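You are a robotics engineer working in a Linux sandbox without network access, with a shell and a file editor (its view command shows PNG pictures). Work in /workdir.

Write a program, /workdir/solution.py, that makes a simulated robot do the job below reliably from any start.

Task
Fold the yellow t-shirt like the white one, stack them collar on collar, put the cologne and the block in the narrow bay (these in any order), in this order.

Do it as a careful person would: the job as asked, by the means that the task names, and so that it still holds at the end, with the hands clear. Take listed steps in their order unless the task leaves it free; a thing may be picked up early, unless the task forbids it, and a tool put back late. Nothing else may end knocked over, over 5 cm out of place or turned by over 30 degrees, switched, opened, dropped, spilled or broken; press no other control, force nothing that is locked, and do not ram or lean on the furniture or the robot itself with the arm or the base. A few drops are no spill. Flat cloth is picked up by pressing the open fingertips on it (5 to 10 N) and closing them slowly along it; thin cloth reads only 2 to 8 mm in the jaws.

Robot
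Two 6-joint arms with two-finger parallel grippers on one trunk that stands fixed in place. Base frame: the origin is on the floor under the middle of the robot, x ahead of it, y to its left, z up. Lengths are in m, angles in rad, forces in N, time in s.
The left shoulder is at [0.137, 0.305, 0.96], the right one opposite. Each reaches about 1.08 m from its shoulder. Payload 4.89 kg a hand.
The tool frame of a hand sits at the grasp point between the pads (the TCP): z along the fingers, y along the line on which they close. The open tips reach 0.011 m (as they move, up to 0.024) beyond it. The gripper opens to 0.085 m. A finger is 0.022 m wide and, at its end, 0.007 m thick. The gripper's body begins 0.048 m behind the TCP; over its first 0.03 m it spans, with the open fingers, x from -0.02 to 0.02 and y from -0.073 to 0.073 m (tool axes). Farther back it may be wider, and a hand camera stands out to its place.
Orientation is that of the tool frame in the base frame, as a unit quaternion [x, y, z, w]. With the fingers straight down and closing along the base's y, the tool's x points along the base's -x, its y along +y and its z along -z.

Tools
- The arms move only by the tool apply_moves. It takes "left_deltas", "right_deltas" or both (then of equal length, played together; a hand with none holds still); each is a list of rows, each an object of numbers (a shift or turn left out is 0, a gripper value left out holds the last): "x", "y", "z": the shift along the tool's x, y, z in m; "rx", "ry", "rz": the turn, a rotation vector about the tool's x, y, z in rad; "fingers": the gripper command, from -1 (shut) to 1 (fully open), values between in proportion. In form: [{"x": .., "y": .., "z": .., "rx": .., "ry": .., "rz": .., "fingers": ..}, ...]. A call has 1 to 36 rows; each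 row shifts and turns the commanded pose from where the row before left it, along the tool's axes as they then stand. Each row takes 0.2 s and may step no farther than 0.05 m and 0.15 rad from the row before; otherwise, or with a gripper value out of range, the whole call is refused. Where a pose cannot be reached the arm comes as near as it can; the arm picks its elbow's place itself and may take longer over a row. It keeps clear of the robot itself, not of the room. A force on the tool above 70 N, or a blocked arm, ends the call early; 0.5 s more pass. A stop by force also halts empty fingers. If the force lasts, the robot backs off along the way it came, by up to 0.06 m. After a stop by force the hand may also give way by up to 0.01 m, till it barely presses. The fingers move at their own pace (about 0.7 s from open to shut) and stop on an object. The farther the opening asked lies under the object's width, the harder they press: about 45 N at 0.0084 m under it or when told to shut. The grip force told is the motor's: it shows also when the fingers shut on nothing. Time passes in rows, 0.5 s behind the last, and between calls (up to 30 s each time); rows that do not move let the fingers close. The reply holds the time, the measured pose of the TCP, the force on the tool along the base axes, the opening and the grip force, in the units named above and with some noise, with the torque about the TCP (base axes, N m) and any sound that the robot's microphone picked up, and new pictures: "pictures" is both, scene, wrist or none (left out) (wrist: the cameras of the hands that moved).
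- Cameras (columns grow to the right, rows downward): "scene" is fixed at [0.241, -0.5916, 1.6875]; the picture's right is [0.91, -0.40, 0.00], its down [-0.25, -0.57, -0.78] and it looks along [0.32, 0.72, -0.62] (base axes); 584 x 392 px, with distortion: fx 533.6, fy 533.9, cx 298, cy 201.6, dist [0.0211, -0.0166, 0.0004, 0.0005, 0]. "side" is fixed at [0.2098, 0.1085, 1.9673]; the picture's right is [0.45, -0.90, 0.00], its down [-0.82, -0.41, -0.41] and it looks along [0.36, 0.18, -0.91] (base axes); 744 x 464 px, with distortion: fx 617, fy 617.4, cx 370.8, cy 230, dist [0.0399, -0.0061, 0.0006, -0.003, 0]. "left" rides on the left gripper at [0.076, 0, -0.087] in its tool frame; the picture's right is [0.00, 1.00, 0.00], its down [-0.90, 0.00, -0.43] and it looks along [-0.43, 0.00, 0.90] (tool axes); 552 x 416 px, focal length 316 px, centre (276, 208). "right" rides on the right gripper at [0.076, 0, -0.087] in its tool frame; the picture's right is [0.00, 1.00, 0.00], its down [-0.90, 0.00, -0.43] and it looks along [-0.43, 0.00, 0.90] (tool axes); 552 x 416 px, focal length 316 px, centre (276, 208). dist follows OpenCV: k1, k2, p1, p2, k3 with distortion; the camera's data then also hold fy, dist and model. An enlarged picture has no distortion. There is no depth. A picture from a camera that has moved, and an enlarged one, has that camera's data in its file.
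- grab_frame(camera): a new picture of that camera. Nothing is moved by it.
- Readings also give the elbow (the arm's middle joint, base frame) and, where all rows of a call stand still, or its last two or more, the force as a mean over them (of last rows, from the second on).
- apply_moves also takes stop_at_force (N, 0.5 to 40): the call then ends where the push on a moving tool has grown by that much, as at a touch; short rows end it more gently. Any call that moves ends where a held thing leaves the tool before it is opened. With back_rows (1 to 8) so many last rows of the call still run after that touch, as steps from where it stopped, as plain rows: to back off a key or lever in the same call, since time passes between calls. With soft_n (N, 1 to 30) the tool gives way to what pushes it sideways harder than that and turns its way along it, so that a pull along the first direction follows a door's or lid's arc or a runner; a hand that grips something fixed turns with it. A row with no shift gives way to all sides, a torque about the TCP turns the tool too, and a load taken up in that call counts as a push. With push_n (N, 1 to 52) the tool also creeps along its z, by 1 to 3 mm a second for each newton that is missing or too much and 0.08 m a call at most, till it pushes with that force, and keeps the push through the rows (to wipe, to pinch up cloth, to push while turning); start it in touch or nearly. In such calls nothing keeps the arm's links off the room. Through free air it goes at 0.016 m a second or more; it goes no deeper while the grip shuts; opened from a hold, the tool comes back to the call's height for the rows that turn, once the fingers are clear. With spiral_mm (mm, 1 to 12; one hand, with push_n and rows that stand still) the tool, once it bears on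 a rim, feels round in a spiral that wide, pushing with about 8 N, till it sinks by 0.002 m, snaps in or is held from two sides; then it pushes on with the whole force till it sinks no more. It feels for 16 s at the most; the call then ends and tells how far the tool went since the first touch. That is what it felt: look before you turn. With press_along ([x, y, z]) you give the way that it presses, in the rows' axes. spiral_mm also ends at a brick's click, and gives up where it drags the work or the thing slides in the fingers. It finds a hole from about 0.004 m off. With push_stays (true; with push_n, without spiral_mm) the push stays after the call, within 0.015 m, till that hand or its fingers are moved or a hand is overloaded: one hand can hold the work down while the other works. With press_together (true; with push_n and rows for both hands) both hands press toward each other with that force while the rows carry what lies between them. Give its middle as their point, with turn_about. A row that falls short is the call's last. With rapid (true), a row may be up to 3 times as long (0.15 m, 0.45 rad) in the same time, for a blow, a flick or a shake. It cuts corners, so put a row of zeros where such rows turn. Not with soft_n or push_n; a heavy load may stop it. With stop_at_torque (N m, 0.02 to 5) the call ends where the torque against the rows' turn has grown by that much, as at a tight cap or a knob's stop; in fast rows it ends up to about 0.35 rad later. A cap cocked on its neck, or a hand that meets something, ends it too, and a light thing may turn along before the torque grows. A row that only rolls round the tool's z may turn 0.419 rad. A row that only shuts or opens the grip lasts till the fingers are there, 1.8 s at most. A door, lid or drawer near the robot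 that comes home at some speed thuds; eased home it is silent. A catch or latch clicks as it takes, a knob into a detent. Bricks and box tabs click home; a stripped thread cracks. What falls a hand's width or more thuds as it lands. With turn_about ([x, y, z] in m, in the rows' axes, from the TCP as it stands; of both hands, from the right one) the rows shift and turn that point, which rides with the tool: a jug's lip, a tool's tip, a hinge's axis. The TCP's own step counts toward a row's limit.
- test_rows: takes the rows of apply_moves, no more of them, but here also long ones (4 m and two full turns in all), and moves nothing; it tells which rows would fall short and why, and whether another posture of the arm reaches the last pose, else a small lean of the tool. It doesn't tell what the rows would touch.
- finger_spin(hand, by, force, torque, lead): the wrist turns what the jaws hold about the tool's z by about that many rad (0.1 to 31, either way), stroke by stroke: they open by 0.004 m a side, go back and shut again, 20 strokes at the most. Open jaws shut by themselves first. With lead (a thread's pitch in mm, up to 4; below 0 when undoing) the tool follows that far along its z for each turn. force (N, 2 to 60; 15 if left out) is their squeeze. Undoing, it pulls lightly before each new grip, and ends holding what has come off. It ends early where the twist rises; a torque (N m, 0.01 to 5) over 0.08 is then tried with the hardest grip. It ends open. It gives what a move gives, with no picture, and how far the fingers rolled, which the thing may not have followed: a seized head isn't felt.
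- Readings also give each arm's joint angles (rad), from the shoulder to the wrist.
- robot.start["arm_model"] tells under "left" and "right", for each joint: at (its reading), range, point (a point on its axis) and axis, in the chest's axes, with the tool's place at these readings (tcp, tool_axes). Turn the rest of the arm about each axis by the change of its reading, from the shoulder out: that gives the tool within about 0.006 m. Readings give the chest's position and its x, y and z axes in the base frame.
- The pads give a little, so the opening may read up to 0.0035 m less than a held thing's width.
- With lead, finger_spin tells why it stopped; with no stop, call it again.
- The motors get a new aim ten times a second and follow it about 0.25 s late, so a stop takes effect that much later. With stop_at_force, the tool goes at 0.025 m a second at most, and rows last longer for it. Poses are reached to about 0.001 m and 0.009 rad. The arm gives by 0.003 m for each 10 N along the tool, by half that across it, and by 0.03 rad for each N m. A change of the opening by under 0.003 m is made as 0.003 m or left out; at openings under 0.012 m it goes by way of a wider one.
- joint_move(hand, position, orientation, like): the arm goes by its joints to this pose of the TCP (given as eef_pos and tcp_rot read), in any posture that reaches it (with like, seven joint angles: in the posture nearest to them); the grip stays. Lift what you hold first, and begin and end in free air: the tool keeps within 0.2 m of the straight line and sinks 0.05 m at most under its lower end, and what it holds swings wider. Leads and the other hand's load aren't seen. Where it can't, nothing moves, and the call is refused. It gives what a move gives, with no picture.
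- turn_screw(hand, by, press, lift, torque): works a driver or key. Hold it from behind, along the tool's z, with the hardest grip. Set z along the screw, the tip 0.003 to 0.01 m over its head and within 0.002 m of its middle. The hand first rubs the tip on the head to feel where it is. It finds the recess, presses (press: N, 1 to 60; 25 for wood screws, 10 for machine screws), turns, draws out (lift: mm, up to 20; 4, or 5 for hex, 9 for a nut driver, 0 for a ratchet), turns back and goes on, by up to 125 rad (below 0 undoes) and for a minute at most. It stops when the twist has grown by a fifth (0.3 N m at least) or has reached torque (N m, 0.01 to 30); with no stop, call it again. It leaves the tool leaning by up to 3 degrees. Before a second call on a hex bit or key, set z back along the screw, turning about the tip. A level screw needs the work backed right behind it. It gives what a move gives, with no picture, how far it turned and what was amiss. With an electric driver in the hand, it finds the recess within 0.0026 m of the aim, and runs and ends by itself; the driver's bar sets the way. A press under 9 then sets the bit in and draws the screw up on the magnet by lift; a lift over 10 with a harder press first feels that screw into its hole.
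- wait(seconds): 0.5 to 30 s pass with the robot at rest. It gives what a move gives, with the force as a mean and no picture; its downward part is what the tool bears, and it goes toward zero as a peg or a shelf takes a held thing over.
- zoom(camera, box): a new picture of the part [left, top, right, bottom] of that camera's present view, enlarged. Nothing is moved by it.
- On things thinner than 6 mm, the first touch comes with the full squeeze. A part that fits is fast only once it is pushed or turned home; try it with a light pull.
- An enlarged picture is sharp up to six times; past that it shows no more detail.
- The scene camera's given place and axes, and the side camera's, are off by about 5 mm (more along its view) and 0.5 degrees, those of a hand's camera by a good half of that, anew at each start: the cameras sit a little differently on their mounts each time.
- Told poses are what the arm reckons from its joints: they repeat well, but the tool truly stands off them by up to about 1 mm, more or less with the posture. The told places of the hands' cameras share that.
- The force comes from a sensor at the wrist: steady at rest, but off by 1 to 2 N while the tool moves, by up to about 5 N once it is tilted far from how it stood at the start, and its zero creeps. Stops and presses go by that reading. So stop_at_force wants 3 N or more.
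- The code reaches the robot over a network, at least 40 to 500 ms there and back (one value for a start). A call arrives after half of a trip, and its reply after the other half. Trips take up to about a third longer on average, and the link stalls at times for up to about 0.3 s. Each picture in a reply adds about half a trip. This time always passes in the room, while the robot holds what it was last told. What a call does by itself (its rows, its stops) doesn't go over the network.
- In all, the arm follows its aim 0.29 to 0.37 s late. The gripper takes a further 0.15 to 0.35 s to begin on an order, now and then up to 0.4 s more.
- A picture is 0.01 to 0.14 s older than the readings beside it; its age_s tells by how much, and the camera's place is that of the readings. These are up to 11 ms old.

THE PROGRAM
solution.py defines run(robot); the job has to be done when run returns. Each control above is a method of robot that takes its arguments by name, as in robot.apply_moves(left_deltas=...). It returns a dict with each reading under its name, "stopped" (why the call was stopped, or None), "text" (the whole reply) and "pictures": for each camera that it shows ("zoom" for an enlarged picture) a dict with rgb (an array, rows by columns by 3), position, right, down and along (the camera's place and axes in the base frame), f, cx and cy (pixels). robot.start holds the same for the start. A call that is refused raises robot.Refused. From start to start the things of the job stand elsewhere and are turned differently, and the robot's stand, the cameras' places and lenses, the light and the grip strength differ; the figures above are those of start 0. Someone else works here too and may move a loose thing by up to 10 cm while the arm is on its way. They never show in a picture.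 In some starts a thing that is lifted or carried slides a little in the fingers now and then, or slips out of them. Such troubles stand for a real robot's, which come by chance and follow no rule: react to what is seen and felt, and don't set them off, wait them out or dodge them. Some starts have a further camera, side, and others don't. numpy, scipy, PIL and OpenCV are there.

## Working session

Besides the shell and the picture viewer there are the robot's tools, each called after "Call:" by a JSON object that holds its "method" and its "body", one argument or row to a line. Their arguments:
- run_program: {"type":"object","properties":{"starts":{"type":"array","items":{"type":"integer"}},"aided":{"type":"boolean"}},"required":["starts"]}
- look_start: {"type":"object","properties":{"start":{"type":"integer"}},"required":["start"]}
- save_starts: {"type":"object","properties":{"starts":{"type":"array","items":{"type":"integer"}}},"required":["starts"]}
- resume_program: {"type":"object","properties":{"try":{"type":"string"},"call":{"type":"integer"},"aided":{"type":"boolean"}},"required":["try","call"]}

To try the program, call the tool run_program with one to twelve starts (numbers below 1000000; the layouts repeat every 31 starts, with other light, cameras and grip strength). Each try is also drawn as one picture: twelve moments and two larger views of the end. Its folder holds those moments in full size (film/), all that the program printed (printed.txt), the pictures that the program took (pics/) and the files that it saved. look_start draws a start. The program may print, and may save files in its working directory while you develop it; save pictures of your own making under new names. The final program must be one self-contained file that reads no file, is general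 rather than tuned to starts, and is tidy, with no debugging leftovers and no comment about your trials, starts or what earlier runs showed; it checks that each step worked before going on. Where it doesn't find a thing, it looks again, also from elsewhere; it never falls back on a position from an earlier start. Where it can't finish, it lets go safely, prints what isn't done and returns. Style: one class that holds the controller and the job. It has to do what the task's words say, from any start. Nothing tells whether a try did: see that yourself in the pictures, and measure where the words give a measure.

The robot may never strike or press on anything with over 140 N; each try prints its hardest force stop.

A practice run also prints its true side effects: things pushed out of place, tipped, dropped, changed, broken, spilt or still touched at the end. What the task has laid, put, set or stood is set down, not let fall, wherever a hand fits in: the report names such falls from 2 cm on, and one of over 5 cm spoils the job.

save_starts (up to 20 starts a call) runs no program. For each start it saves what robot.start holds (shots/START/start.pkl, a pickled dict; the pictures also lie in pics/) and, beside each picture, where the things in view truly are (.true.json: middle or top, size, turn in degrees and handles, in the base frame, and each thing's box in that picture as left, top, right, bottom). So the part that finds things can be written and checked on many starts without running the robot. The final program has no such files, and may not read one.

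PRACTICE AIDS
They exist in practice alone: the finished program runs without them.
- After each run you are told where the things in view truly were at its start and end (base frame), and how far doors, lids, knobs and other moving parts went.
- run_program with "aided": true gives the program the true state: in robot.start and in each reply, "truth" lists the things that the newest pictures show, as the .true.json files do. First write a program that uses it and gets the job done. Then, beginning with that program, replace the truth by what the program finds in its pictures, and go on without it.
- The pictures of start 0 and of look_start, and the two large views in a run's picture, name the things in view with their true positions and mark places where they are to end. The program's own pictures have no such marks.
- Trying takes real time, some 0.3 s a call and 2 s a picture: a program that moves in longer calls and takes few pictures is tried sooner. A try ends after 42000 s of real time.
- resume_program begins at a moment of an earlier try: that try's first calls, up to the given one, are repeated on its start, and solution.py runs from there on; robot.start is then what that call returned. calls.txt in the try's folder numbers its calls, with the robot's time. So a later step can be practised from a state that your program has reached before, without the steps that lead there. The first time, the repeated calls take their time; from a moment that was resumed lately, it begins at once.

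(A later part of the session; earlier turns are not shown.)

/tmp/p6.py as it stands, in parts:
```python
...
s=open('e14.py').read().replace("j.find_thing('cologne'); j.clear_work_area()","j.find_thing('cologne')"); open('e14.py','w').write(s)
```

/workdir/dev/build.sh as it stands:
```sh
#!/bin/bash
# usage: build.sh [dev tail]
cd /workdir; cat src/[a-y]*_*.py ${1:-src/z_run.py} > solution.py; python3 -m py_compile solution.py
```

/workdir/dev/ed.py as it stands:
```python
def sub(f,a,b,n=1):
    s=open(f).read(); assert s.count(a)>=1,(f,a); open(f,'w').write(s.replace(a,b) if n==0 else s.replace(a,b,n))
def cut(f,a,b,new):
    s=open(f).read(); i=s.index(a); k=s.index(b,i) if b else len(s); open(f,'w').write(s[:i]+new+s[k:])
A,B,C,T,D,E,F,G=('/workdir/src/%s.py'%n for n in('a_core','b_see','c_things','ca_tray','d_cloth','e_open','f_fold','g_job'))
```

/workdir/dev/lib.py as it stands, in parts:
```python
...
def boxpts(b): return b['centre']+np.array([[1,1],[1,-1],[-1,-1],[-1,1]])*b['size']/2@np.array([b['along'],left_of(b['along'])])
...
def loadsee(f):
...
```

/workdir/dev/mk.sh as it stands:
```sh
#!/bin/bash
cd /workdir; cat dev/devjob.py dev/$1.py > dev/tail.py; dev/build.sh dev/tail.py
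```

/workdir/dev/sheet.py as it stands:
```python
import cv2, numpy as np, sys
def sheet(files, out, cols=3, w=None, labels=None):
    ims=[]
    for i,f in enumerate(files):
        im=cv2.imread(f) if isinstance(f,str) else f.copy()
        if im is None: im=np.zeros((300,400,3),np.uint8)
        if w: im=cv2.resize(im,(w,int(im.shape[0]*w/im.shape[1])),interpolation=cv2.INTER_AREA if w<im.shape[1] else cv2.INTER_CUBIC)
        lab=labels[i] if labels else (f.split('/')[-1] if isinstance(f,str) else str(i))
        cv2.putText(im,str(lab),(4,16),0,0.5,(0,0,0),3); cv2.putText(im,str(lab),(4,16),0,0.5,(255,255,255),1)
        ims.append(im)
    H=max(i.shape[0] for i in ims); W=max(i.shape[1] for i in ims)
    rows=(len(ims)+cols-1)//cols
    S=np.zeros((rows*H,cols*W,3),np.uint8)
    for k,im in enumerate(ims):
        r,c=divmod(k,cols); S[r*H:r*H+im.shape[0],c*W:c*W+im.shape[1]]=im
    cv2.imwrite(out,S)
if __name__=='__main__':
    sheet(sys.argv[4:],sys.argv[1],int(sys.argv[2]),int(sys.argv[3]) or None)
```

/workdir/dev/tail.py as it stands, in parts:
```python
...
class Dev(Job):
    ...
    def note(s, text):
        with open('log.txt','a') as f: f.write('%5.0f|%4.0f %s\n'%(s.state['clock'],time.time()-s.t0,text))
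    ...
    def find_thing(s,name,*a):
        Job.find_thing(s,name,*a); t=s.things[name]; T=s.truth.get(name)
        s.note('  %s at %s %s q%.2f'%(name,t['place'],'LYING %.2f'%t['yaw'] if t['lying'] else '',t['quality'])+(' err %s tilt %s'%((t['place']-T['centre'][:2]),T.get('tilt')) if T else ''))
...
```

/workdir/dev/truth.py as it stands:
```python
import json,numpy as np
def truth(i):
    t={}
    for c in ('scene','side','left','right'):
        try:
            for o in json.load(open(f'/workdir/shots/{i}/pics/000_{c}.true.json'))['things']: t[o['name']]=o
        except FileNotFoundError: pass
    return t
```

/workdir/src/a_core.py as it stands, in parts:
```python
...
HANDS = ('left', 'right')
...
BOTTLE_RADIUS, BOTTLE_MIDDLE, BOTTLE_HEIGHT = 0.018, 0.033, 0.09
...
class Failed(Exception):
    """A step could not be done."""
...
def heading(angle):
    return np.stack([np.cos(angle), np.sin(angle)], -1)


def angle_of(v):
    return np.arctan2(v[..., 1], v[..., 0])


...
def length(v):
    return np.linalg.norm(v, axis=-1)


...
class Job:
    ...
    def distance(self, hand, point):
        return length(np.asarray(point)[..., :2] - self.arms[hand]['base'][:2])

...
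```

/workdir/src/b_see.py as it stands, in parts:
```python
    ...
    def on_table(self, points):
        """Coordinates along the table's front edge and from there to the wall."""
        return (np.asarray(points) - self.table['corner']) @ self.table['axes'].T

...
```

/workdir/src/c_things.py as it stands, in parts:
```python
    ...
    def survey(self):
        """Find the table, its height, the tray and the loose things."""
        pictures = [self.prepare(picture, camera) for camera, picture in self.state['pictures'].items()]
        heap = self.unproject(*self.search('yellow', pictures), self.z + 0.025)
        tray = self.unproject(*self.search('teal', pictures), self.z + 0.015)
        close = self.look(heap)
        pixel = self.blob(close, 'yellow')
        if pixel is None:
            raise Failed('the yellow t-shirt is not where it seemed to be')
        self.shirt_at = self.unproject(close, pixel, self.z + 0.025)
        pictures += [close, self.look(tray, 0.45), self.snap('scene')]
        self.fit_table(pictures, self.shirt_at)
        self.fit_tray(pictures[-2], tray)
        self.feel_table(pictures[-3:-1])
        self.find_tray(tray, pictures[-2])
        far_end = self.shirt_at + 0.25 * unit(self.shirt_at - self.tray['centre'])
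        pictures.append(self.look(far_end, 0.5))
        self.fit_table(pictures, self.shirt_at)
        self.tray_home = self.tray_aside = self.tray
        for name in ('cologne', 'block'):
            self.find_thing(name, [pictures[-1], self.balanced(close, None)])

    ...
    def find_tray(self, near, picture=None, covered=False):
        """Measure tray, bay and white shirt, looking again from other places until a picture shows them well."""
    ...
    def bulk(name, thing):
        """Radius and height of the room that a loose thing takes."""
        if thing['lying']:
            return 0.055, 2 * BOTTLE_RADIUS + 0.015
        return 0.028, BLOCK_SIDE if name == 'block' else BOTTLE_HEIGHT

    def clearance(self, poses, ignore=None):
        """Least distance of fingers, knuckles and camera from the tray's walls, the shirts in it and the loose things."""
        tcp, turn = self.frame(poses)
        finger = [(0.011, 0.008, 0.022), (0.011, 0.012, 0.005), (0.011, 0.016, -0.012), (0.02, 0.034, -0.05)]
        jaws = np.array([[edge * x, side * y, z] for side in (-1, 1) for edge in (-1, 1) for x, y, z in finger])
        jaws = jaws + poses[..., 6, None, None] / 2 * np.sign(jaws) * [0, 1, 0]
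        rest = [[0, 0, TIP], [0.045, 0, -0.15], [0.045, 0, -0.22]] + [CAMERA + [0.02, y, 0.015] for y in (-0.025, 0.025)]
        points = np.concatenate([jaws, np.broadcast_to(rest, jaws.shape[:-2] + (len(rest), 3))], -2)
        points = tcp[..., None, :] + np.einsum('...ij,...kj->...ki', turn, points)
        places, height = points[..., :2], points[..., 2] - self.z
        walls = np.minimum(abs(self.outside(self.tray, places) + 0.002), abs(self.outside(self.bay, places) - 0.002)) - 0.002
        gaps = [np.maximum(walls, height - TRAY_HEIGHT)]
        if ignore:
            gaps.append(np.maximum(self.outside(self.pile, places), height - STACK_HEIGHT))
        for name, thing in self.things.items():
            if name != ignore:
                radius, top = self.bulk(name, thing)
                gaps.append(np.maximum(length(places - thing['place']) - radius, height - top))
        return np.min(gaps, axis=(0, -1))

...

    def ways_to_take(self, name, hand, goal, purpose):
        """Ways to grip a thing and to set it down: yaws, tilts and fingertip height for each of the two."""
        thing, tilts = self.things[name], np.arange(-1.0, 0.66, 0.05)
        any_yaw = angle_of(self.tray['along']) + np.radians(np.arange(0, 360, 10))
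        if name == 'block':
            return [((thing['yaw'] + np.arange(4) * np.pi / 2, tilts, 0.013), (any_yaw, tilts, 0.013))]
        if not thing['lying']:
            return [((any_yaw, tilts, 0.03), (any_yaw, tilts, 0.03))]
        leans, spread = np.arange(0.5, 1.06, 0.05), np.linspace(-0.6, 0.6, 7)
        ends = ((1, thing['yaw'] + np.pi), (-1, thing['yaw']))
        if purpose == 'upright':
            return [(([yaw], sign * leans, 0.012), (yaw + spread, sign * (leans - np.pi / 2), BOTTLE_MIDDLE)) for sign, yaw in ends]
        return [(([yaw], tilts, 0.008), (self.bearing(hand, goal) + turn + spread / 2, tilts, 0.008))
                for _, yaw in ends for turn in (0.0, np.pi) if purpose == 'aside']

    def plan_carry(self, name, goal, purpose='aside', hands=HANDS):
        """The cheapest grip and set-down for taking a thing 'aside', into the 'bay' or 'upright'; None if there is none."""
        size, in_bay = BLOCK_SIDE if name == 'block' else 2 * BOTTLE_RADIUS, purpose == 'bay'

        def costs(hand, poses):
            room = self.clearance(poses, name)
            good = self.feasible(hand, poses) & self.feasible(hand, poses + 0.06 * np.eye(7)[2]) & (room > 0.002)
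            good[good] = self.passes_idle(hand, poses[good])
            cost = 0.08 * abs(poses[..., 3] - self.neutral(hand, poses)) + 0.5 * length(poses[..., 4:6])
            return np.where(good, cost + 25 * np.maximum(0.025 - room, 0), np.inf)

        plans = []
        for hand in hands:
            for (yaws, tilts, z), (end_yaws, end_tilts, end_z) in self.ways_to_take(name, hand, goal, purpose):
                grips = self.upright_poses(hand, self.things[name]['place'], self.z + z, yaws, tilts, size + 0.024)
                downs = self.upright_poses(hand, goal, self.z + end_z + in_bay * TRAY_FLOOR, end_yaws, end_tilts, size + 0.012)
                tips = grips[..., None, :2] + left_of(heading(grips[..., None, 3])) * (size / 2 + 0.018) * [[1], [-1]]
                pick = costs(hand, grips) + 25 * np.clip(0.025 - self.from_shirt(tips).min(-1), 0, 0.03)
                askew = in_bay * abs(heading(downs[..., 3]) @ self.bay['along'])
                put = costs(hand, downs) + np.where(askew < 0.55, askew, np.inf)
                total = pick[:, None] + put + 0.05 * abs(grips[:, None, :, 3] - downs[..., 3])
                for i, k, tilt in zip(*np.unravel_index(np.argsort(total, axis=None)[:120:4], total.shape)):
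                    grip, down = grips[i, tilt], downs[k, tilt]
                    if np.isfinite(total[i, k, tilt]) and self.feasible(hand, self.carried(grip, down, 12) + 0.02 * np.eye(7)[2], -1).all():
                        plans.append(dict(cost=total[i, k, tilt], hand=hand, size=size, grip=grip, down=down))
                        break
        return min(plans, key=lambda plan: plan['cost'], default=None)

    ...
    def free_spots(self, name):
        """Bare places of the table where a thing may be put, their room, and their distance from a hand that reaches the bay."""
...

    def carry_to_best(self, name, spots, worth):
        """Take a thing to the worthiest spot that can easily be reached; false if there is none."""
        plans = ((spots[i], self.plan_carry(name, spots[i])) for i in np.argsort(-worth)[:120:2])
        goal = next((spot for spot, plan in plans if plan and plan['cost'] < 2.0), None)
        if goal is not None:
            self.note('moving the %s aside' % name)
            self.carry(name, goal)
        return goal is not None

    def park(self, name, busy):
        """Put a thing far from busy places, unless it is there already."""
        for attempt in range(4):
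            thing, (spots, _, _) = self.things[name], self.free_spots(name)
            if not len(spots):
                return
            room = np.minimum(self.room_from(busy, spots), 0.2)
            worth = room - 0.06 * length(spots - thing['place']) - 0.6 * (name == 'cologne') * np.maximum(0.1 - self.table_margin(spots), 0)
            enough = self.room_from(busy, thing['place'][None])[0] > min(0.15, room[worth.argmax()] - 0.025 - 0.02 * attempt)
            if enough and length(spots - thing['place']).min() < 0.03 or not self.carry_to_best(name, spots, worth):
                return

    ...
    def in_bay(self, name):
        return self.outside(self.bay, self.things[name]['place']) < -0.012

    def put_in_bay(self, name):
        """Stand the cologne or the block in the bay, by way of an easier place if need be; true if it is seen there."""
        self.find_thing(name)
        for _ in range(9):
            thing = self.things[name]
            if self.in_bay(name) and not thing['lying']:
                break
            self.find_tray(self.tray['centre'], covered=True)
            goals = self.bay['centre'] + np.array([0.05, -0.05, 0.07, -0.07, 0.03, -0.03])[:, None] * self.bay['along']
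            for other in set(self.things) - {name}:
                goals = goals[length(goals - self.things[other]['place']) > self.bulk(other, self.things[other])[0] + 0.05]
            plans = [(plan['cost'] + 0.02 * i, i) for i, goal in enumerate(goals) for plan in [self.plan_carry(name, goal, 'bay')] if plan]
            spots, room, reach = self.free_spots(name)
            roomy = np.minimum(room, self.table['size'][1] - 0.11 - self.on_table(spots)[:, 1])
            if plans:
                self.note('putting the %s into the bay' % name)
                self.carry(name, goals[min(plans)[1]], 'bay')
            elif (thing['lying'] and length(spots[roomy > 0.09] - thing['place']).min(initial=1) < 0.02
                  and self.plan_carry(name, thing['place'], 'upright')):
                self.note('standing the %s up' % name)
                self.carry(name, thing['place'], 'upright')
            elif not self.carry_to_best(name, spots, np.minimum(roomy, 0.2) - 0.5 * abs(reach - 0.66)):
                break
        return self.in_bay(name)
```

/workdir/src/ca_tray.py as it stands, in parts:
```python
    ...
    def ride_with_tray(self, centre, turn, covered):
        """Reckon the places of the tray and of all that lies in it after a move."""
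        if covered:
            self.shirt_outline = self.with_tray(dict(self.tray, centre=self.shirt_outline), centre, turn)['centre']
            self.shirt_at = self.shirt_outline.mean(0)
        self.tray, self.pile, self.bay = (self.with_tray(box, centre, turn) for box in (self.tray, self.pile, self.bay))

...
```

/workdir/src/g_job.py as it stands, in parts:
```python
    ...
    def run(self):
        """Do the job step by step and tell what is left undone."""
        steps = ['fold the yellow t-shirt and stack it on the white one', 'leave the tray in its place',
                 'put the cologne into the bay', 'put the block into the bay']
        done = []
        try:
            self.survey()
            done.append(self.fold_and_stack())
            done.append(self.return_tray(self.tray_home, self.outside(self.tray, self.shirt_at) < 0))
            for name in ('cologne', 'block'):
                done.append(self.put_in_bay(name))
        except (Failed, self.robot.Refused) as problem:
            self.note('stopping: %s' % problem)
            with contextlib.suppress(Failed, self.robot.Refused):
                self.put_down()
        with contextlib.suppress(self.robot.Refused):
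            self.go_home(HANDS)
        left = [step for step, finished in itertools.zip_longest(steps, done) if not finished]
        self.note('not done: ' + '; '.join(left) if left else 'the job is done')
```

```bash
cd /workdir/dev; cat > /tmp/e.py <<'E'
from ed import *
sub(C,"""                radius, top = self.bulk(name, thing)
                gaps.append(np.maximum(length(places - thing['place']) - radius, height - top))""",
"""                offsets, axis = places - thing['place'], heading(thing['yaw']) * thing['lying']
                offsets -= np.clip(offsets @ axis, -0.035, 0.035)[..., None] * axis
                gaps.append(np.maximum(length(offsets) - 0.028, height - self.bulk(name, thing)[1]))""")
cut(C,"    def ways_to_take","    def plan_carry",'''    def ways_to_take(self, name, purpose):
        """Ways to grip a thing and to set it down: yaws, tilts and fingertip height for each of the two."""
        thing, tilts = self.things[name], np.arange(-1.0, 0.66, 0.05)
        any_yaw = angle_of(self.tray['along']) + np.radians(np.arange(0, 360, 10))
        if name == 'block':
            return [((thing['yaw'] + np.arange(4) * np.pi / 2, tilts, 0.013), (any_yaw, tilts, 0.013))]
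        if not thing['lying']:
            return [((any_yaw, tilts, 0.03), (any_yaw, tilts, 0.03))]
        leans, ends = np.arange(0.5, 1.06, 0.05), ((1, thing['yaw'] + np.pi), (-1, thing['yaw']))
        if purpose == 'upright':
            return [(([yaw], sign * leans, 0.012), (any_yaw, sign * (leans - np.pi / 2), BOTTLE_MIDDLE)) for sign, yaw in ends]
        return [(([yaw], tilts, 0.008), (any_yaw, tilts, 0.008)) for _, yaw in ends if purpose == 'aside']

''')
sub(C,"self.ways_to_take(name, hand, goal, purpose)","self.ways_to_take(name, purpose)")
cut(C,"    def carry_to_best","    def park(",'''    def carry_to_best(self, name, spots, worth, purpose='aside'):
        """Take a thing to the worthiest spot that can be reached, easily if possible; false if there is none."""
        tried = []
        for spot in spots[np.argsort(-worth)[:120:3]]:
            plan = self.plan_carry(name, spot, purpose)
            if plan:
                tried.append((plan['cost'] + 0.02 * len(tried), len(tried), spot))
                if plan['cost'] < 2.0:
                    break
        if tried:
            self.note('moving the %s aside' % name if purpose == 'aside' else 'standing the %s up' % name)
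            self.carry(name, min(tried)[2], purpose)
        return bool(tried)

''')
cut(C,"    def put_in_bay",None,'''    def put_in_bay(self, name):
        """Stand the cologne or the block in the bay, by way of an easier place if need be."""
        self.find_thing(name)
        for _ in range(8):
            thing = self.things[name]
            if self.in_bay(name) and not thing['lying']:
                break
            self.find_tray(self.tray['centre'], covered=True)
            goals = self.bay['centre'] + np.array([0.05, -0.05, 0.07, -0.07, 0.03, -0.03])[:, None] * self.bay['along']
            for other in set(self.things) - {name}:
                goals = goals[length(goals - self.things[other]['place']) > self.bulk(other, self.things[other])[0] + 0.05]
            plans = [(plan['cost'] + 0.02 * i, i) for i, goal in enumerate(goals) for plan in [self.plan_carry(name, goal, 'bay')] if plan]
            spots, room, reach = self.free_spots(name)
            worth = (np.minimum(np.minimum(room, self.table['size'][1] - 0.11 - self.on_table(spots)[:, 1]), 0.16)
                     - 0.3 * abs(reach - 0.66) - 0.1 * length(spots - thing['place']))
            if plans:
                self.note('putting the %s into the bay' % name)
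                self.carry(name, goals[min(plans)[1]], 'bay')
            elif not (thing['lying'] and self.carry_to_best(name, spots, worth, 'upright') or self.carry_to_best(name, spots, worth)):
                break

    def fill_bay(self):
        """Put both things into the bay; the second round sees that they are there, and mends it if they are not."""
        for name in 2 * ('cologne', 'block'):
            with contextlib.suppress(Failed):
                self.put_in_bay(name)
''')
cut(G,"            for name in ('cologne', 'block'):","        except (Failed, self.robot.Refused) as","""            self.fill_bay()
            done += [self.in_bay('cologne'), self.in_bay('block')]
""")
E
PYTHONPATH=. python3 /tmp/e.py; cat > t_lying.py <<'E'
from lib import *
def load(f):
    j,v,d=loadsee('/workdir/runs/%s.pkl'%f)
    j.tray_home=d['tray_home']; j.tray_aside=d['tray_aside']
    return j,v,d
for f,pl,yaw in(('020_start1/see02',(0.876,0.184),3.06),('020_start9/see02',(0.701,-0.194),0.14),('020_start15/see02',(0.758,0.294),4.27),('020_start25/see02',(0.736,0.814),4.9)):
    j,v,d=load(f)
    tr=j.tray_home; j.ride_with_tray(tr['centre'],angle_of(tr['along'])-angle_of(j.tray['along']),False)
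    j.shirt_outline=boxpts(j.pile)
    j.things['cologne']=dict(place=np.array(pl),yaw=yaw,lying=True,quality=1)
    name='cologne'; thing=j.things[name]
    spots,room,reach=j.free_spots('cologne')
    worth = (np.minimum(np.minimum(room, j.table['size'][1] - 0.11 - j.on_table(spots)[:, 1]), 0.16) - 0.3 * abs(reach - 0.66) - 0.1 * length(spots - thing['place']))
    print(f,'table',j.on_table(np.array(pl)),j.table['size'],[j.distance(h,np.array(pl)) for h in HANDS],spots[worth.argmax()])
    def carry(name,goal,purpose):
        p=j.plan_carry(name,goal,purpose); print('    ',purpose,goal,p['hand'],'%.2f'%p['cost'],p['grip'][3:6],p['down'][3:6])
    j.carry=carry; j.note=lambda t:None
    for y in [yaw]+list(np.arange(0,6.28,0.785)):
        j.things['cologne']['yaw']=y; t=time.time()
        r=j.carry_to_best(name,spots,worth,'upright') or j.carry_to_best(name,spots,worth)
        print('  yaw %.2f'%y, r,'%.1fs'%(time.time()-t))
    j.things['cologne']['yaw']=yaw
    print('  block',j.plan_carry('block',j.bay['centre'],'bay'))
E
python3 t_lying.py
```

```text
020_start1/see02 table [0.907 0.181] [1.195 0.615] [np.float64(0.8494699582680957), np.float64(1.0151606818627286)] [0.717 0.302]
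     upright [0.717 0.302] left 0.80 [-0.082  0.698 -0.057] [-0.051 -0.87   0.045]
  yaw 3.06 True 0.3s
     aside [0.717 0.302] left 0.02 [-0.  0. -0.] [-0.051  0.    -0.   ]
  yaw 0.00 True 4.7s
     aside [0.717 0.302] left 0.11 [0.785 0.    0.   ] [0.123 0.    0.   ]
  yaw 0.79 True 5.0s
     upright [0.717 0.302] left 0.98 [-1.572 -0.001 -0.7  ] [-0.051 -0.87   0.045]
  yaw 1.57 True 0.2s
     upright [0.717 0.302] left 0.88 [-0.787  0.494 -0.496] [-0.051 -0.87   0.045]
  yaw 2.35 True 0.2s
     upright [0.717 0.302] left 0.80 [-0.002  0.7   -0.001] [-0.051 -0.87   0.045]
  yaw 3.14 True 0.3s
     upright [0.717 0.302] left 0.90 [0.783 0.461 0.459] [ 0.123 -0.914 -0.113]
  yaw 3.93 True 0.3s
     upright [0.717 0.302] left 1.00 [1.568 0.002 0.65 ] [ 0.123 -0.914 -0.113]
  yaw 4.71 True 0.3s
     aside [0.717 0.302] left 0.10 [-0.788  0.    -0.   ] [-0.051  0.    -0.   ]
  yaw 5.50 True 4.7s
  block {'cost': np.float64(0.01901327162261087), 'hand': 'left', 'size': 0.04, 'grip': array([0.676, 0.865, 0.753, 0.871, 0.   , 0.   , 0.064]), 'down': array([0.325, 0.565, 0.757, 0.821, 0.   , 0.   , 0.052])}
020_start9/see02 table [0.396 0.24 ] [1.19 0.62] [np.float64(0.8876243574846288), np.float64(0.6796741866512219)] [ 0.721 -0.316]
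     upright [ 0.721 -0.316] right 0.80 [ 0.14  -0.792 -0.112] [0.047 0.77  0.036]
  yaw 0.14 True 0.2s
     upright [ 0.721 -0.316] right 0.81 [-0.  -0.7  0. ] [0.047 0.87  0.041]
  yaw 0.00 True 0.2s
     upright [ 0.721 -0.316] right 0.96 [ 0.785 -0.495 -0.495] [0.047 0.87  0.041]
  yaw 0.79 True 0.2s
     upright [ 0.721 -0.316] right 1.32 [ 1.57  -0.001 -0.7  ] [0.047 0.87  0.041]
  yaw 1.57 True 0.2s
     upright [ 0.721 -0.316] right 1.17 [ 2.355  0.494 -0.496] [0.047 0.87  0.041]
  yaw 2.35 True 0.2s
     upright [ 0.741 -0.256] left 1.91 [-3.143  0.7   -0.001] [-1.001  0.47  -0.733]
  yaw 3.14 True 1.2s
     upright [ 0.721 -0.316] right 0.94 [0.783 0.39  0.388] [ 0.745 -0.751 -0.692]
  yaw 3.93 True 0.3s
     upright [ 0.721 -0.316] right 0.98 [1.568 0.002 0.7  ] [ 0.047 -0.87  -0.041]
  yaw 4.71 True 0.2s
     upright [ 0.721 -0.316] right 0.90 [-0.788 -0.529  0.532] [-0.128  0.814 -0.105]
  yaw 5.50 True 0.2s
  block {'cost': np.float64(0.4576160005796482), 'hand': 'right', 'size': 0.04, 'grip': array([0.735, 0.22 , 0.754, 0.598, 0.165, 0.113, 0.064]), 'down': array([ 0.464, -0.184,  0.758,  0.919,  0.121,  0.159,  0.052])}
020_start15/see02 table [0.073 0.144] [1.19 0.62] [np.float64(0.7090667458004218), np.float64(0.9984305934815899)] [0.674 0.182]
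     upright [0.674 0.182] left 1.41 [1.128 0.257 0.542] [ 0.105 -0.965 -0.102]
  yaw 4.27 True 0.3s
     upright [0.674 0.182] left 1.24 [-0.  -0.7  0. ] [-0.069  0.869 -0.06 ]
  yaw 0.00 True 0.3s
     upright [0.674 0.182] left 0.92 [ 0.785 -0.743 -0.742] [-0.069  0.52  -0.036]
  yaw 0.79 True 0.3s
     upright [0.674 0.182] left 1.36 [-1.572 -0.001 -0.7  ] [-0.244 -0.845  0.21 ]
  yaw 1.57 True 0.3s
     upright [0.674 0.182] left 1.00 [-0.787  0.424 -0.425] [-0.767 -0.699  0.674]
  yaw 2.35 True 0.3s
     upright [0.674 0.182] left 1.05 [-0.002  0.7   -0.001] [-0.069 -0.869  0.06 ]
  yaw 3.14 True 0.3s
     upright [0.674 0.182] left 1.56 [0.783 0.354 0.353] [ 1.676  0.112 -1.065]
  yaw 3.93 True 0.3s
     upright [0.674 0.182] left 1.11 [-1.573  0.002  0.7  ] [-0.244  0.845 -0.21 ]
  yaw 4.71 True 0.3s
     upright [0.674 0.182] left 1.33 [-0.788 -0.494  0.496] [-0.244  0.845 -0.21 ]
  yaw 5.50 True 0.3s
  block {'cost': np.float64(0.13672632792619177), 'hand': 'left', 'size': 0.04, 'grip': array([ 0.674,  0.325,  0.753, -0.774,  0.   , -0.   ,  0.064]), 'down': array([0.808, 0.119, 0.757, 0.105, 0.   , 0.   , 0.052])}
020_start25/see02 table [0.265 0.532] [1.19  0.615] [np.float64(0.7825765266093789), np.float64(1.4071652426065675)] [0.723 0.472]
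     aside [0.723 0.472] left 0.78 [ 1.758  0.009 -0.049] [ 0.366 -0.047 -0.018]
  yaw 4.90 True 4.3s
     aside [0.723 0.472] left 0.07 [0. 0. 0.] [0.191 0.    0.   ]
  yaw 0.00 True 4.2s
     aside [0.723 0.472] left 0.75 [0.785 0.106 0.106] [0.366 0.14  0.054]
  yaw 0.79 True 4.2s
  yaw 1.57 False 15.2s
     upright [0.723 0.472] left 0.97 [-0.787  0.459 -0.46 ] [ 0.366 -0.86  -0.329]
  yaw 2.35 True 0.2s
     upright [0.723 0.472] left 1.21 [ 3.14   0.7   -0.001] [0.366 0.813 0.312]
  yaw 3.14 True 0.2s
     aside [0.723 0.472] left 0.75 [0.783 0.106 0.106] [0.366 0.14  0.054]
  yaw 3.93 True 4.8s
  yaw 4.71 False 16.3s
     upright [0.723 0.472] left 1.40 [ 2.353 -0.353  0.355] [ 0.715 -0.809 -0.702]
  yaw 5.50 True 0.2s
  block None
```

```bash
cd /workdir/runs; ls -d 017* ; for s in 6 2; do cut -c1-150 017_start$s/log.txt | tail -32; done; nproc
```

```text
017_start0
017_start1
017_start2
017_start3
017_start4
017_start6
   20|  13 the table is 0.739 m high
   30|  24   see01 area 0.0355 (0.24, 0.813) call 14
   30|  63 parking the block
   69|  84 parking the cologne
   92| 102   see02 area 0.0353 (0.24, 0.813) call 37
   92| 102 hanging the shirt by two corners
  107| 192   pinch l z5 t0.2 w4 F2 r z5 t0.0 w3 F2
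  114| 260 the shirt hangs 0.38 m wide
  130| 346   see03 area 0.0924 (0.61, 0.779) call 51
  130| 346 flat score 0.30 up 1
  130| 346 hanging the shirt by its shoulders
  152| 492   pinch l z8 t0.5 w2 F-0 r z8 t0.4 w4 F3
  158| 533 the shirt hangs 0.29 m wide
  176| 598   see04 area 0.1338 (0.88, 0.769) call 68
  176| 599 flat score 0.48 up 1
  176| 599 folding the shirt in two
  198| 706   pinch l z4 t0.0 w3 F2 r z3 t0.0 w4 F2
  203| 751 the shirt hangs 0.29 m wide
  215| 833   see05 area 0.0800 (0.52, 0.775) call 79
  215| 833 halved score 0.54 up 1
  221| 838 sliding the tray
  238| 852 folding the sides under and laying the shirt on the white one
  254| 972   pinch l z6 t0.0 w3 F2 r z5 t0.0 w4 F4
  284|1266   see06 area 0.0417 (0.26, 0.807) call 111
  284|1266 folded score 0.63 up 1
  288|1269 sliding the tray
  318|1321 STOP stopped in row 20 (right hand): the held thing left the tool; the commanded pose is now the measured one
  326|1323 carry cologne False
  352|1342 carry block True
  102| 110 hanging the shirt by two corners
  102| 110 pulling the shirt within reach of both hands
  117| 198   pinch r z3 t0.0 w4 F3
  125| 243   see03 area 0.0409 (0.28, 0.802) call 44
  125| 243 hanging the shirt by two corners
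  145| 347   pinch l z3 t0.1 w4 F1 r z4 t0.2 w4 F4
  155| 437 the shirt hangs 0.33 m wide
  172| 522   see04 area 0.1040 (0.7, 0.785) call 58
  172| 522 flat score 0.22 up 1
  172| 522 hanging the shirt by its shoulders
  191| 633   pinch l z6 t0.5 w4 F1 r z2 t0.0 w3 F2
  198| 699 the shirt hangs 0.26 m wide
  213| 776   see05 area 0.1172 (0.78, 0.766) call 72
  213| 776 flat score 0.33 up 1
  213| 776 hanging the shirt by its shoulders
  232| 900   pinch l z7 t0.6 w4 F3 r z2 t0.0 w4 F3
  238| 946 the shirt hangs 0.24 m wide
  254|1028   see06 area 0.1270 (0.84, 0.768) call 86
  254|1028 flat score 0.43 up 1
  254|1028 folding the shirt in two
  275|1207   pinch l z2 t0.0 w3 F3 r z3 t0.0 w4 F3
  280|1258 the shirt hangs 0.29 m wide
  292|1324   see07 area 0.0737 (0.49, 0.772) call 97
  292|1324 halved score 0.48 up 1
  298|1328 sliding the tray
  323|1346 folding the sides under and laying the shirt on the white one
  339|1483   pinch l z5 t0.1 w2 F2 r z5 t0.0 w6 F5
  371|1760   see08 area 0.0409 (0.25, 0.801) call 130
  371|1760 folded score 0.67 up 1
  375|1763 sliding the tray
  423|1833 carry cologne True
  450|1866 carry block True
2
```

```bash
cd /workdir/runs; for d in 017* 020*; do echo $d $(tail -1 $d/log.txt | cut -c1-10) $(stat -c %y $d/see01.pkl | cut -c12-19) $(stat -c %y $d/log.txt | cut -c12-19) $(stat -c %y $d/film.png | cut -c12-19); done
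```

```text
017_start0 539|2644 02:26:39 03:10:23 00:00:00
017_start1 308|1324 02:26:36 02:48:23 00:00:00
017_start2 450|1866 02:26:42 02:57:26 00:00:00
017_start3 417|1273 02:26:33 02:47:28 00:00:00
017_start4 388|2212 02:26:37 03:03:12 00:00:00
017_start6 352|1342 02:26:42 02:48:40 00:00:00
020_start1 449| 412 05:59:28 06:05:53 00:00:00
020_start13 412| 383 05:58:52 06:04:48 00:00:00
020_start15 210| 240 05:58:57 06:02:25 00:00:00
020_start19 328| 347 05:58:58 06:04:12 00:00:00
020_start21 632| 557 05:59:00 06:07:38 00:00:00
020_start23 539| 466 05:59:34 06:06:46 00:00:00
020_start25 198| 231 05:58:54 06:02:16 00:00:00
020_start9 430| 422 05:58:54 06:05:27 00:00:00
```

```bash
cd /workdir; cp -r src src_v18; cat > dev/e15.py <<'E'
class Full(Dev):
    def see_shirt(s):
        if time.time()-s.t0>3000 and s.shape!='folded': raise Failed('real time is up')
        return Dev.see_shirt(s)
    def fold_onto_pile(s,plan):
        if not getattr(s,'filmed',0): s.filmed=1; s.film=(7,1,2,3,4,5,6)
        s.note('  order %d side %d'%(plan['order'],plan['side']))
        Dev.fold_onto_pile(s,plan)
def run(robot):
    j=Full(robot)
    try: j.run()
    except Exception: j.note(traceback.format_exc())
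E
dev/mk.sh e15
```

```text
(no output)
```

Call:
{"method": "run_program", "body": {
  "starts": [0,2,4,6,9,14,17,18,24,27,28,11],
  "aided": true
}}

```text
start 0: the program ran to its end; ended at 423 s after 155 calls; force stops 0; side effects: gift tray was pushed out of place; picture: runs/021_start0/film.png
truly, at the start (base frame, m): yellow t-shirt middle [0.765, 0.331, 0.766], its own corners (two of the hem, then the upper outer ends) [[0.784, 0.334, 0.741], [0.726, 0.368, 0.741], [0.69, 0.389, 0.745], [0.858, 0.299, 0.741]], the middle of its top edge [0.709, 0.432, 0.741], 24% lying open; cologne middle [0.957, 0.074, 0.785], turned 121.0 degrees; narrow bay top [0.488, 0.579, 0.744], turned 61.0 degrees; block middle [0.83, 0.054, 0.76], turned 76.0 degrees; teal gift tray middle [0.555, 0.702, 0.757], turned -29.0 degrees; folded white t-shirt middle [0.573, 0.735, 0.754], turned -29.0 degrees; toy car middle [0.615, -0.629, 0.831], turned -126.0 degrees; box lid middle [0.459, -0.785, 0.897], turned -135.0 degrees; ball of jute twine middle [0.771, -0.474, 0.837], turned -117.0 degrees; gift box middle [0.459, -0.785, 0.848], turned -135.0 degrees
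truly, at the end (base frame, m): yellow t-shirt middle [0.814, 0.424, 0.763], its own corners (two of the hem, then the upper outer ends) [[0.694, 0.348, 0.745], [0.782, 0.444, 0.755], [0.81, 0.432, 0.746], [0.695, 0.293, 0.742]], the middle of its top edge [0.772, 0.411, 0.756], 26% lying open; cologne middle [0.857, 0.75, 0.785], turned 161.0 degrees; narrow bay top [0.67, 0.537, 0.744], turned -149.0 degrees; block middle [0.913, -0.032, 0.76], turned 101.0 degrees; folded white t-shirt middle [0.511, 0.463, 0.754], turned 116.0 degrees; teal gift tray middle [0.549, 0.465, 0.757], turned 121.0 degrees; toy car middle [0.615, -0.629, 0.831], turned -126.0 degrees; ball of jute twine middle [0.771, -0.474, 0.837], turned -117.0 degrees; gift box middle [0.459, -0.785, 0.848], turned -135.0 degrees

start 2: the program did not end by itself; ended at 37 s after 15 calls; force stops 0; side effects: none; picture: runs/021_start2/film.png
truly, at the start (base frame, m): yellow t-shirt middle [0.8, -0.295, 0.766], its own corners (two of the hem, then the upper outer ends) [[0.816, -0.284, 0.741], [0.749, -0.28, 0.741], [0.707, -0.278, 0.745], [0.898, -0.281, 0.741]], the middle of its top edge [0.704, -0.231, 0.741], 24% lying open; cologne middle [0.903, -0.535, 0.785], turned -105.0 degrees; narrow bay top [0.58, -0.099, 0.744], turned 64.0 degrees; block middle [1.014, -0.369, 0.76], turned 32.0 degrees; folded white t-shirt middle [0.659, 0.06, 0.754], turned -26.0 degrees; teal gift tray middle [0.642, 0.026, 0.757], turned -26.0 degrees
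truly, at the end (base frame, m): yellow t-shirt middle [0.8, -0.295, 0.766], its own corners (two of the hem, then the upper outer ends) [[0.816, -0.284, 0.741], [0.749, -0.28, 0.741], [0.707, -0.278, 0.745], [0.898, -0.281, 0.741]], the middle of its top edge [0.704, -0.231, 0.741], 24% lying open; cologne middle [0.903, -0.535, 0.785], turned -105.0 degrees; narrow bay top [0.58, -0.099, 0.744], turned 64.0 degrees; block middle [1.014, -0.369, 0.76], turned 32.0 degrees

start 4: the program ran to its end; ended at 435 s after 163 calls; force stops 0; side effects: none; picture: runs/021_start4/film.png
truly, at the start (base frame, m): yellow t-shirt middle [0.735, -0.361, 0.766], its own corners (two of the hem, then the upper outer ends) [[0.753, -0.366, 0.741], [0.713, -0.312, 0.741], [0.688, -0.279, 0.745], [0.808, -0.427, 0.741]], the middle of its top edge [0.722, -0.247, 0.741], 24% lying open; cologne middle [0.953, -0.48, 0.785], turned 9.0 degrees; narrow bay top [0.639, 0.096, 0.744], turned -4.0 degrees; block middle [0.678, -0.736, 0.76], turned -150.0 degrees; teal gift tray middle [0.779, 0.087, 0.757], turned -94.0 degrees; folded white t-shirt middle [0.817, 0.085, 0.754], turned -94.0 degrees
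truly, at the end (base frame, m): yellow t-shirt middle [0.787, 0.085, 0.778], its own corners (two of the hem, then the upper outer ends) [[0.867, 0.063, 0.773], [0.866, 0.056, 0.775], [0.818, 0.118, 0.774], [0.806, 0.022, 0.77]], the middle of its top edge [0.902, 0.1, 0.766], 26% lying open; cologne middle [0.621, 0.152, 0.789], turned 20.0 degrees; narrow bay top [0.63, 0.102, 0.744], turned -2.0 degrees; block middle [0.623, 0.052, 0.764], turned -92.0 degrees

start 6: the program ran to its end; ended at 479 s after 188 calls; force stops 0; side effects: none; picture: runs/021_start6/film.png
truly, at the start (base frame, m): yellow t-shirt middle [0.803, -0.299, 0.766], its own corners (two of the hem, then the upper outer ends) [[0.818, -0.31, 0.741], [0.8, -0.246, 0.741], [0.788, -0.206, 0.745], [0.848, -0.387, 0.741]], the middle of its top edge [0.831, -0.188, 0.741], 24% lying open; cologne middle [0.855, -0.52, 0.785], turned -45.0 degrees; narrow bay top [0.653, 0.126, 0.744], turned -1.0 degrees; block middle [0.898, -0.608, 0.76], turned -113.0 degrees; ball of jute twine middle [0.21, -0.88, 0.837], turned -162.0 degrees; teal gift tray middle [0.793, 0.124, 0.757], turned -91.0 degrees; folded white t-shirt middle [0.83, 0.124, 0.754], turned -91.0 degrees
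truly, at the end (base frame, m): yellow t-shirt middle [0.811, 0.122, 0.779], its own corners (two of the hem, then the upper outer ends) [[0.882, 0.13, 0.78], [0.889, 0.09, 0.767], [0.841, 0.151, 0.774], [0.843, 0.073, 0.766]], the middle of its top edge [0.93, 0.137, 0.77], 26% lying open; cologne middle [0.648, 0.182, 0.789], turned -27.0 degrees; narrow bay top [0.654, 0.126, 0.744], turned -1.0 degrees; block middle [0.65, 0.082, 0.764], turned -91.0 degrees

start 9: the program ran to its end; ended at 420 s after 150 calls; force stops 0; side effects: none; picture: runs/021_start9/film.png
truly, at the start (base frame, m): yellow t-shirt middle [0.839, -0.382, 0.766], its own corners (two of the hem, then the upper outer ends) [[0.858, -0.378, 0.741], [0.798, -0.347, 0.741], [0.76, -0.329, 0.745], [0.934, -0.408, 0.741]], the middle of its top edge [0.777, -0.285, 0.741], 24% lying open; cologne middle [1.01, -0.535, 0.785], turned -94.0 degrees; narrow bay top [0.462, -0.187, 0.744], turned 52.0 degrees; block middle [0.901, -0.519, 0.76], turned -46.0 degrees; folded white t-shirt middle [0.57, -0.046, 0.754], turned -38.0 degrees; teal gift tray middle [0.547, -0.075, 0.757], turned -38.0 degrees
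truly, at the end (base frame, m): yellow t-shirt middle [0.878, -0.272, 0.746], its own corners (two of the hem, then the upper outer ends) [[0.625, -0.306, 0.742], [0.827, -0.513, 0.742], [1.01, -0.338, 0.751], [0.82, -0.151, 0.758]], the middle of its top edge [0.928, -0.218, 0.75], 71% lying open; cologne middle [0.979, -0.694, 0.785], turned -94.0 degrees; narrow bay top [0.462, -0.187, 0.744], turned 52.0 degrees; block middle [0.738, 0.223, 0.76], turned 33.0 degrees

start 14: the program ran to its end; ended at 394 s after 172 calls; force stops 0; side effects: none; picture: runs/021_start14/film.png
truly, at the start (base frame, m): yellow t-shirt middle [0.81, 0.436, 0.766], its own corners (two of the hem, then the upper outer ends) [[0.827, 0.444, 0.741], [0.762, 0.458, 0.741], [0.72, 0.465, 0.745], [0.909, 0.436, 0.741]], the middle of its top edge [0.724, 0.512, 0.741], 24% lying open; cologne middle [0.786, 0.181, 0.785], turned -117.0 degrees; narrow bay top [0.453, 0.518, 0.744], turned 50.0 degrees; block middle [0.963, 0.098, 0.76], turned 171.0 degrees; teal gift tray middle [0.543, 0.626, 0.757], turned -40.0 degrees; folded white t-shirt middle [0.567, 0.654, 0.754], turned -40.0 degrees; toy car middle [0.65, -0.594, 0.831], turned -126.0 degrees; box lid middle [0.495, -0.75, 0.897], turned -135.0 degrees; gift box middle [0.495, -0.75, 0.848], turned -135.0 degrees; ball of jute twine middle [0.806, -0.439, 0.837], turned -117.0 degrees
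truly, at the end (base frame, m): yellow t-shirt middle [0.555, 0.629, 0.783], its own corners (two of the hem, then the upper outer ends) [[0.565, 0.623, 0.782], [0.587, 0.68, 0.776], [0.552, 0.656, 0.787], [0.64, 0.64, 0.766]], the middle of its top edge [0.633, 0.7, 0.773], 24% lying open; cologne middle [0.413, 0.55, 0.789], turned -52.0 degrees; narrow bay top [0.453, 0.516, 0.744], turned 49.0 degrees; block middle [0.49, 0.485, 0.764], turned -131.0 degrees; toy car middle [0.65, -0.594, 0.831], turned -126.0 degrees; box lid middle [0.495, -0.75, 0.897], turned -135.0 degrees; teal gift tray middle [0.544, 0.623, 0.757], turned -41.0 degrees; gift box middle [0.495, -0.75, 0.848], turned -135.0 degrees; folded white t-shirt middle [0.569, 0.651, 0.754], turned -41.0 degrees; ball of jute twine middle [0.806, -0.439, 0.837], turned -117.0 degrees

start 17: the program ran to its end; ended at 455 s after 168 calls; force stops 0; side effects: none; picture: runs/021_start17/film.png
truly, at the start (base frame, m): yellow t-shirt middle [0.729, 0.511, 0.766], its own corners (two of the hem, then the upper outer ends) [[0.746, 0.519, 0.741], [0.682, 0.536, 0.741], [0.641, 0.545, 0.745], [0.828, 0.507, 0.741]], the middle of its top edge [0.647, 0.592, 0.741], 24% lying open; cologne middle [0.85, 0.202, 0.785], turned 54.0 degrees; narrow bay top [0.495, 0.654, 0.744], turned 59.0 degrees; block middle [0.883, 0.293, 0.76], turned 105.0 degrees
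truly, at the end (base frame, m): yellow t-shirt middle [0.842, 0.361, 0.752], its own corners (two of the hem, then the upper outer ends) [[0.793, 0.172, 0.757], [0.845, 0.261, 0.743], [0.968, 0.521, 0.757], [0.649, 0.337, 0.748]], the middle of its top edge [0.839, 0.51, 0.742], 50% lying open; cologne middle [0.241, 0.728, 0.785], turned 1.0 degrees; narrow bay top [0.495, 0.654, 0.744], turned 59.0 degrees; block middle [0.902, 0.769, 0.76], turned 119.0 degrees; toy car middle [0.58, -0.523, 0.831], turned -126.0 degrees; box lid middle [0.424, -0.679, 0.897], turned -135.0 degrees; gift box middle [0.424, -0.679, 0.848], turned -135.0 degrees; ball of jute twine middle [0.735, -0.368, 0.837], turned -117.0 degrees

start 18: the program ran to its end; ended at 475 s after 162 calls; force stops 0; side effects: none; picture: runs/021_start18/film.png
truly, at the start (base frame, m): yellow t-shirt middle [0.712, 0.462, 0.766], its own corners (two of the hem, then the upper outer ends) [[0.725, 0.476, 0.741], [0.659, 0.468, 0.741], [0.617, 0.462, 0.745], [0.806, 0.494, 0.741]], the middle of its top edge [0.607, 0.508, 0.741], 24% lying open; cologne middle [0.932, 0.168, 0.785], turned -143.0 degrees; narrow bay top [0.444, 0.615, 0.744], turned 63.0 degrees; block middle [0.788, 0.115, 0.76], turned -137.0 degrees; teal gift tray middle [0.507, 0.74, 0.757], turned -27.0 degrees; toy car middle [0.58, -0.594, 0.831], turned -126.0 degrees; folded white t-shirt middle [0.524, 0.774, 0.754], turned -27.0 degrees; ball of jute twine middle [0.735, -0.439, 0.837], turned -117.0 degrees; gift box middle [0.424, -0.75, 0.848], turned -135.0 degrees
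truly, at the end (base frame, m): yellow t-shirt middle [0.82, 0.433, 0.749], its own corners (two of the hem, then the upper outer ends) [[0.562, 0.375, 0.747], [0.766, 0.205, 0.743], [0.966, 0.343, 0.743], [0.832, 0.476, 0.742]], the middle of its top edge [0.895, 0.571, 0.762], 58% lying open; cologne middle [0.814, 0.784, 0.785], turned -103.0 degrees; narrow bay top [0.438, 0.617, 0.744], turned 62.0 degrees; block middle [0.912, -0.038, 0.76], turned -157.0 degrees; toy car middle [0.58, -0.594, 0.831], turned -126.0 degrees; box lid middle [0.424, -0.75, 0.897], turned -135.0 degrees; ball of jute twine middle [0.735, -0.439, 0.837], turned -117.0 degrees; gift box middle [0.424, -0.75, 0.848], turned -135.0 degrees

start 24: the program ran to its end; ended at 466 s after 187 calls; force stops 0; side effects: gift tray was pushed out of place; picture: runs/021_start24/film.png
truly, at the start (base frame, m): yellow t-shirt middle [0.897, -0.222, 0.766], its own corners (two of the hem, then the upper outer ends) [[0.916, -0.221, 0.741], [0.862, -0.181, 0.741], [0.828, -0.157, 0.745], [0.986, -0.264, 0.741]], the middle of its top edge [0.851, -0.116, 0.741], 24% lying open; cologne middle [0.74, -0.45, 0.785], turned -38.0 degrees; narrow bay top [0.717, 0.095, 0.744], turned 8.0 degrees; block middle [0.823, -0.579, 0.76], turned 61.0 degrees; ball of jute twine middle [0.26, -0.83, 0.837], turned -162.0 degrees; toy car middle [0.04, -0.83, 0.831], turned -171.0 degrees; teal gift tray middle [0.855, 0.114, 0.757], turned -82.0 degrees; folded white t-shirt middle [0.893, 0.12, 0.754], turned -82.0 degrees
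truly, at the end (base frame, m): yellow t-shirt middle [1.013, -0.393, 0.76], its own corners (two of the hem, then the upper outer ends) [[0.917, -0.315, 0.742], [0.958, -0.429, 0.742], [0.999, -0.392, 0.741], [0.973, -0.254, 0.741]], the middle of its top edge [1.024, -0.336, 0.741], 29% lying open; cologne middle [0.999, -0.663, 0.785], turned -39.0 degrees; narrow bay top [0.657, 0.092, 0.744], turned -6.0 degrees; block middle [0.898, -0.725, 0.76], turned 58.0 degrees

start 27: the program ran to its end; ended at 455 s after 169 calls; force stops 2, the hardest at 90 N; side effects: none; picture: runs/021_start27/film.png
truly, at the start (base frame, m): yellow t-shirt middle [0.755, 0.447, 0.766], its own corners (two of the hem, then the upper outer ends) [[0.77, 0.459, 0.741], [0.703, 0.459, 0.741], [0.661, 0.458, 0.745], [0.852, 0.467, 0.741]], the middle of its top edge [0.655, 0.504, 0.741], 24% lying open; cologne middle [0.758, 0.184, 0.785], turned 42.0 degrees; narrow bay top [0.434, 0.58, 0.744], turned 54.0 degrees; block middle [0.845, 0.177, 0.76], turned 1.0 degrees; teal gift tray middle [0.516, 0.693, 0.757], turned -36.0 degrees; folded white t-shirt middle [0.538, 0.723, 0.754], turned -36.0 degrees; toy car middle [0.615, -0.629, 0.831], turned -126.0 degrees; ball of jute twine middle [0.771, -0.474, 0.837], turned -117.0 degrees; gift box middle [0.459, -0.785, 0.848], turned -135.0 degrees
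truly, at the end (base frame, m): yellow t-shirt middle [0.743, 0.45, 0.759], its own corners (two of the hem, then the upper outer ends) [[0.656, 0.361, 0.751], [0.812, 0.474, 0.753], [0.814, 0.389, 0.741], [0.632, 0.393, 0.752]], the middle of its top edge [0.846, 0.479, 0.742], 24% lying open; cologne middle [0.627, 0.972, 0.785], turned 73.0 degrees; narrow bay top [0.434, 0.581, 0.744], turned 54.0 degrees; block middle [0.83, 0.772, 0.76], turned 34.0 degrees; toy car middle [0.615, -0.629, 0.831], turned -126.0 degrees; teal gift tray middle [0.517, 0.695, 0.757], turned -36.0 degrees; folded white t-shirt middle [0.545, 0.716, 0.754], turned -40.0 degrees; ball of jute twine middle [0.771, -0.474, 0.837], turned -117.0 degrees; gift box middle [0.459, -0.785, 0.848], turned -135.0 degrees

start 28: the program ran to its end; ended at 499 s after 157 calls; force stops 0; side effects: none; picture: runs/021_start28/film.png
truly, at the start (base frame, m): yellow t-shirt middle [0.836, -0.194, 0.766], its own corners (two of the hem, then the upper outer ends) [[0.855, -0.194, 0.741], [0.803, -0.153, 0.741], [0.77, -0.127, 0.745], [0.924, -0.24, 0.741]], the middle of its top edge [0.795, -0.087, 0.741], 24% lying open; cologne middle [0.861, -0.415, 0.785], turned -13.0 degrees; narrow bay top [0.779, 0.137, 0.744], turned 11.0 degrees; block middle [0.686, -0.47, 0.76], turned -51.0 degrees
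truly, at the end (base frame, m): yellow t-shirt middle [0.997, 0.099, 0.795], its own corners (two of the hem, then the upper outer ends) [[1.009, 0.138, 0.799], [0.898, 0.087, 0.782], [0.94, 0.051, 0.77], [1.006, 0.156, 0.766]], the middle of its top edge [1.061, 0.077, 0.775], 21% lying open; cologne middle [0.695, 0.169, 0.785], turned 10.0 degrees; narrow bay top [0.779, 0.137, 0.744], turned 11.0 degrees; block middle [0.676, 0.319, 0.76], turned -49.0 degrees

start 11: the program ran to its end; ended at 483 s after 150 calls; force stops 0; side effects: gift tray was pushed out of place; picture: runs/021_start11/film.png
truly, at the start (base frame, m): yellow t-shirt middle [0.842, -0.241, 0.766], its own corners (two of the hem, then the upper outer ends) [[0.861, -0.239, 0.741], [0.806, -0.201, 0.741], [0.771, -0.178, 0.745], [0.933, -0.279, 0.741]], the middle of its top edge [0.793, -0.137, 0.741], 24% lying open; cologne middle [0.953, -0.435, 0.785], turned 93.0 degrees; narrow bay top [0.584, -0.085, 0.744], turned 55.0 degrees; block middle [1.069, -0.543, 0.76], turned -117.0 degrees; teal gift tray middle [0.664, 0.03, 0.757], turned -35.0 degrees; folded white t-shirt middle [0.685, 0.061, 0.754], turned -35.0 degrees
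truly, at the end (base frame, m): yellow t-shirt middle [0.744, -0.167, 0.748], its own corners (two of the hem, then the upper outer ends) [[0.96, -0.175, 0.742], [0.838, -0.366, 0.749], [0.711, -0.161, 0.741], [0.758, 0.029, 0.744]], the middle of its top edge [0.542, -0.079, 0.753], 62% lying open; cologne middle [0.777, 0.369, 0.785], turned 134.0 degrees; narrow bay top [0.447, 0.054, 0.744], turned 44.0 degrees; block middle [1.004, -0.552, 0.76], turned -156.0 degrees; folded white t-shirt middle [0.574, 0.178, 0.754], turned -46.0 degrees; teal gift tray middle [0.547, 0.151, 0.757], turned -46.0 degrees
```

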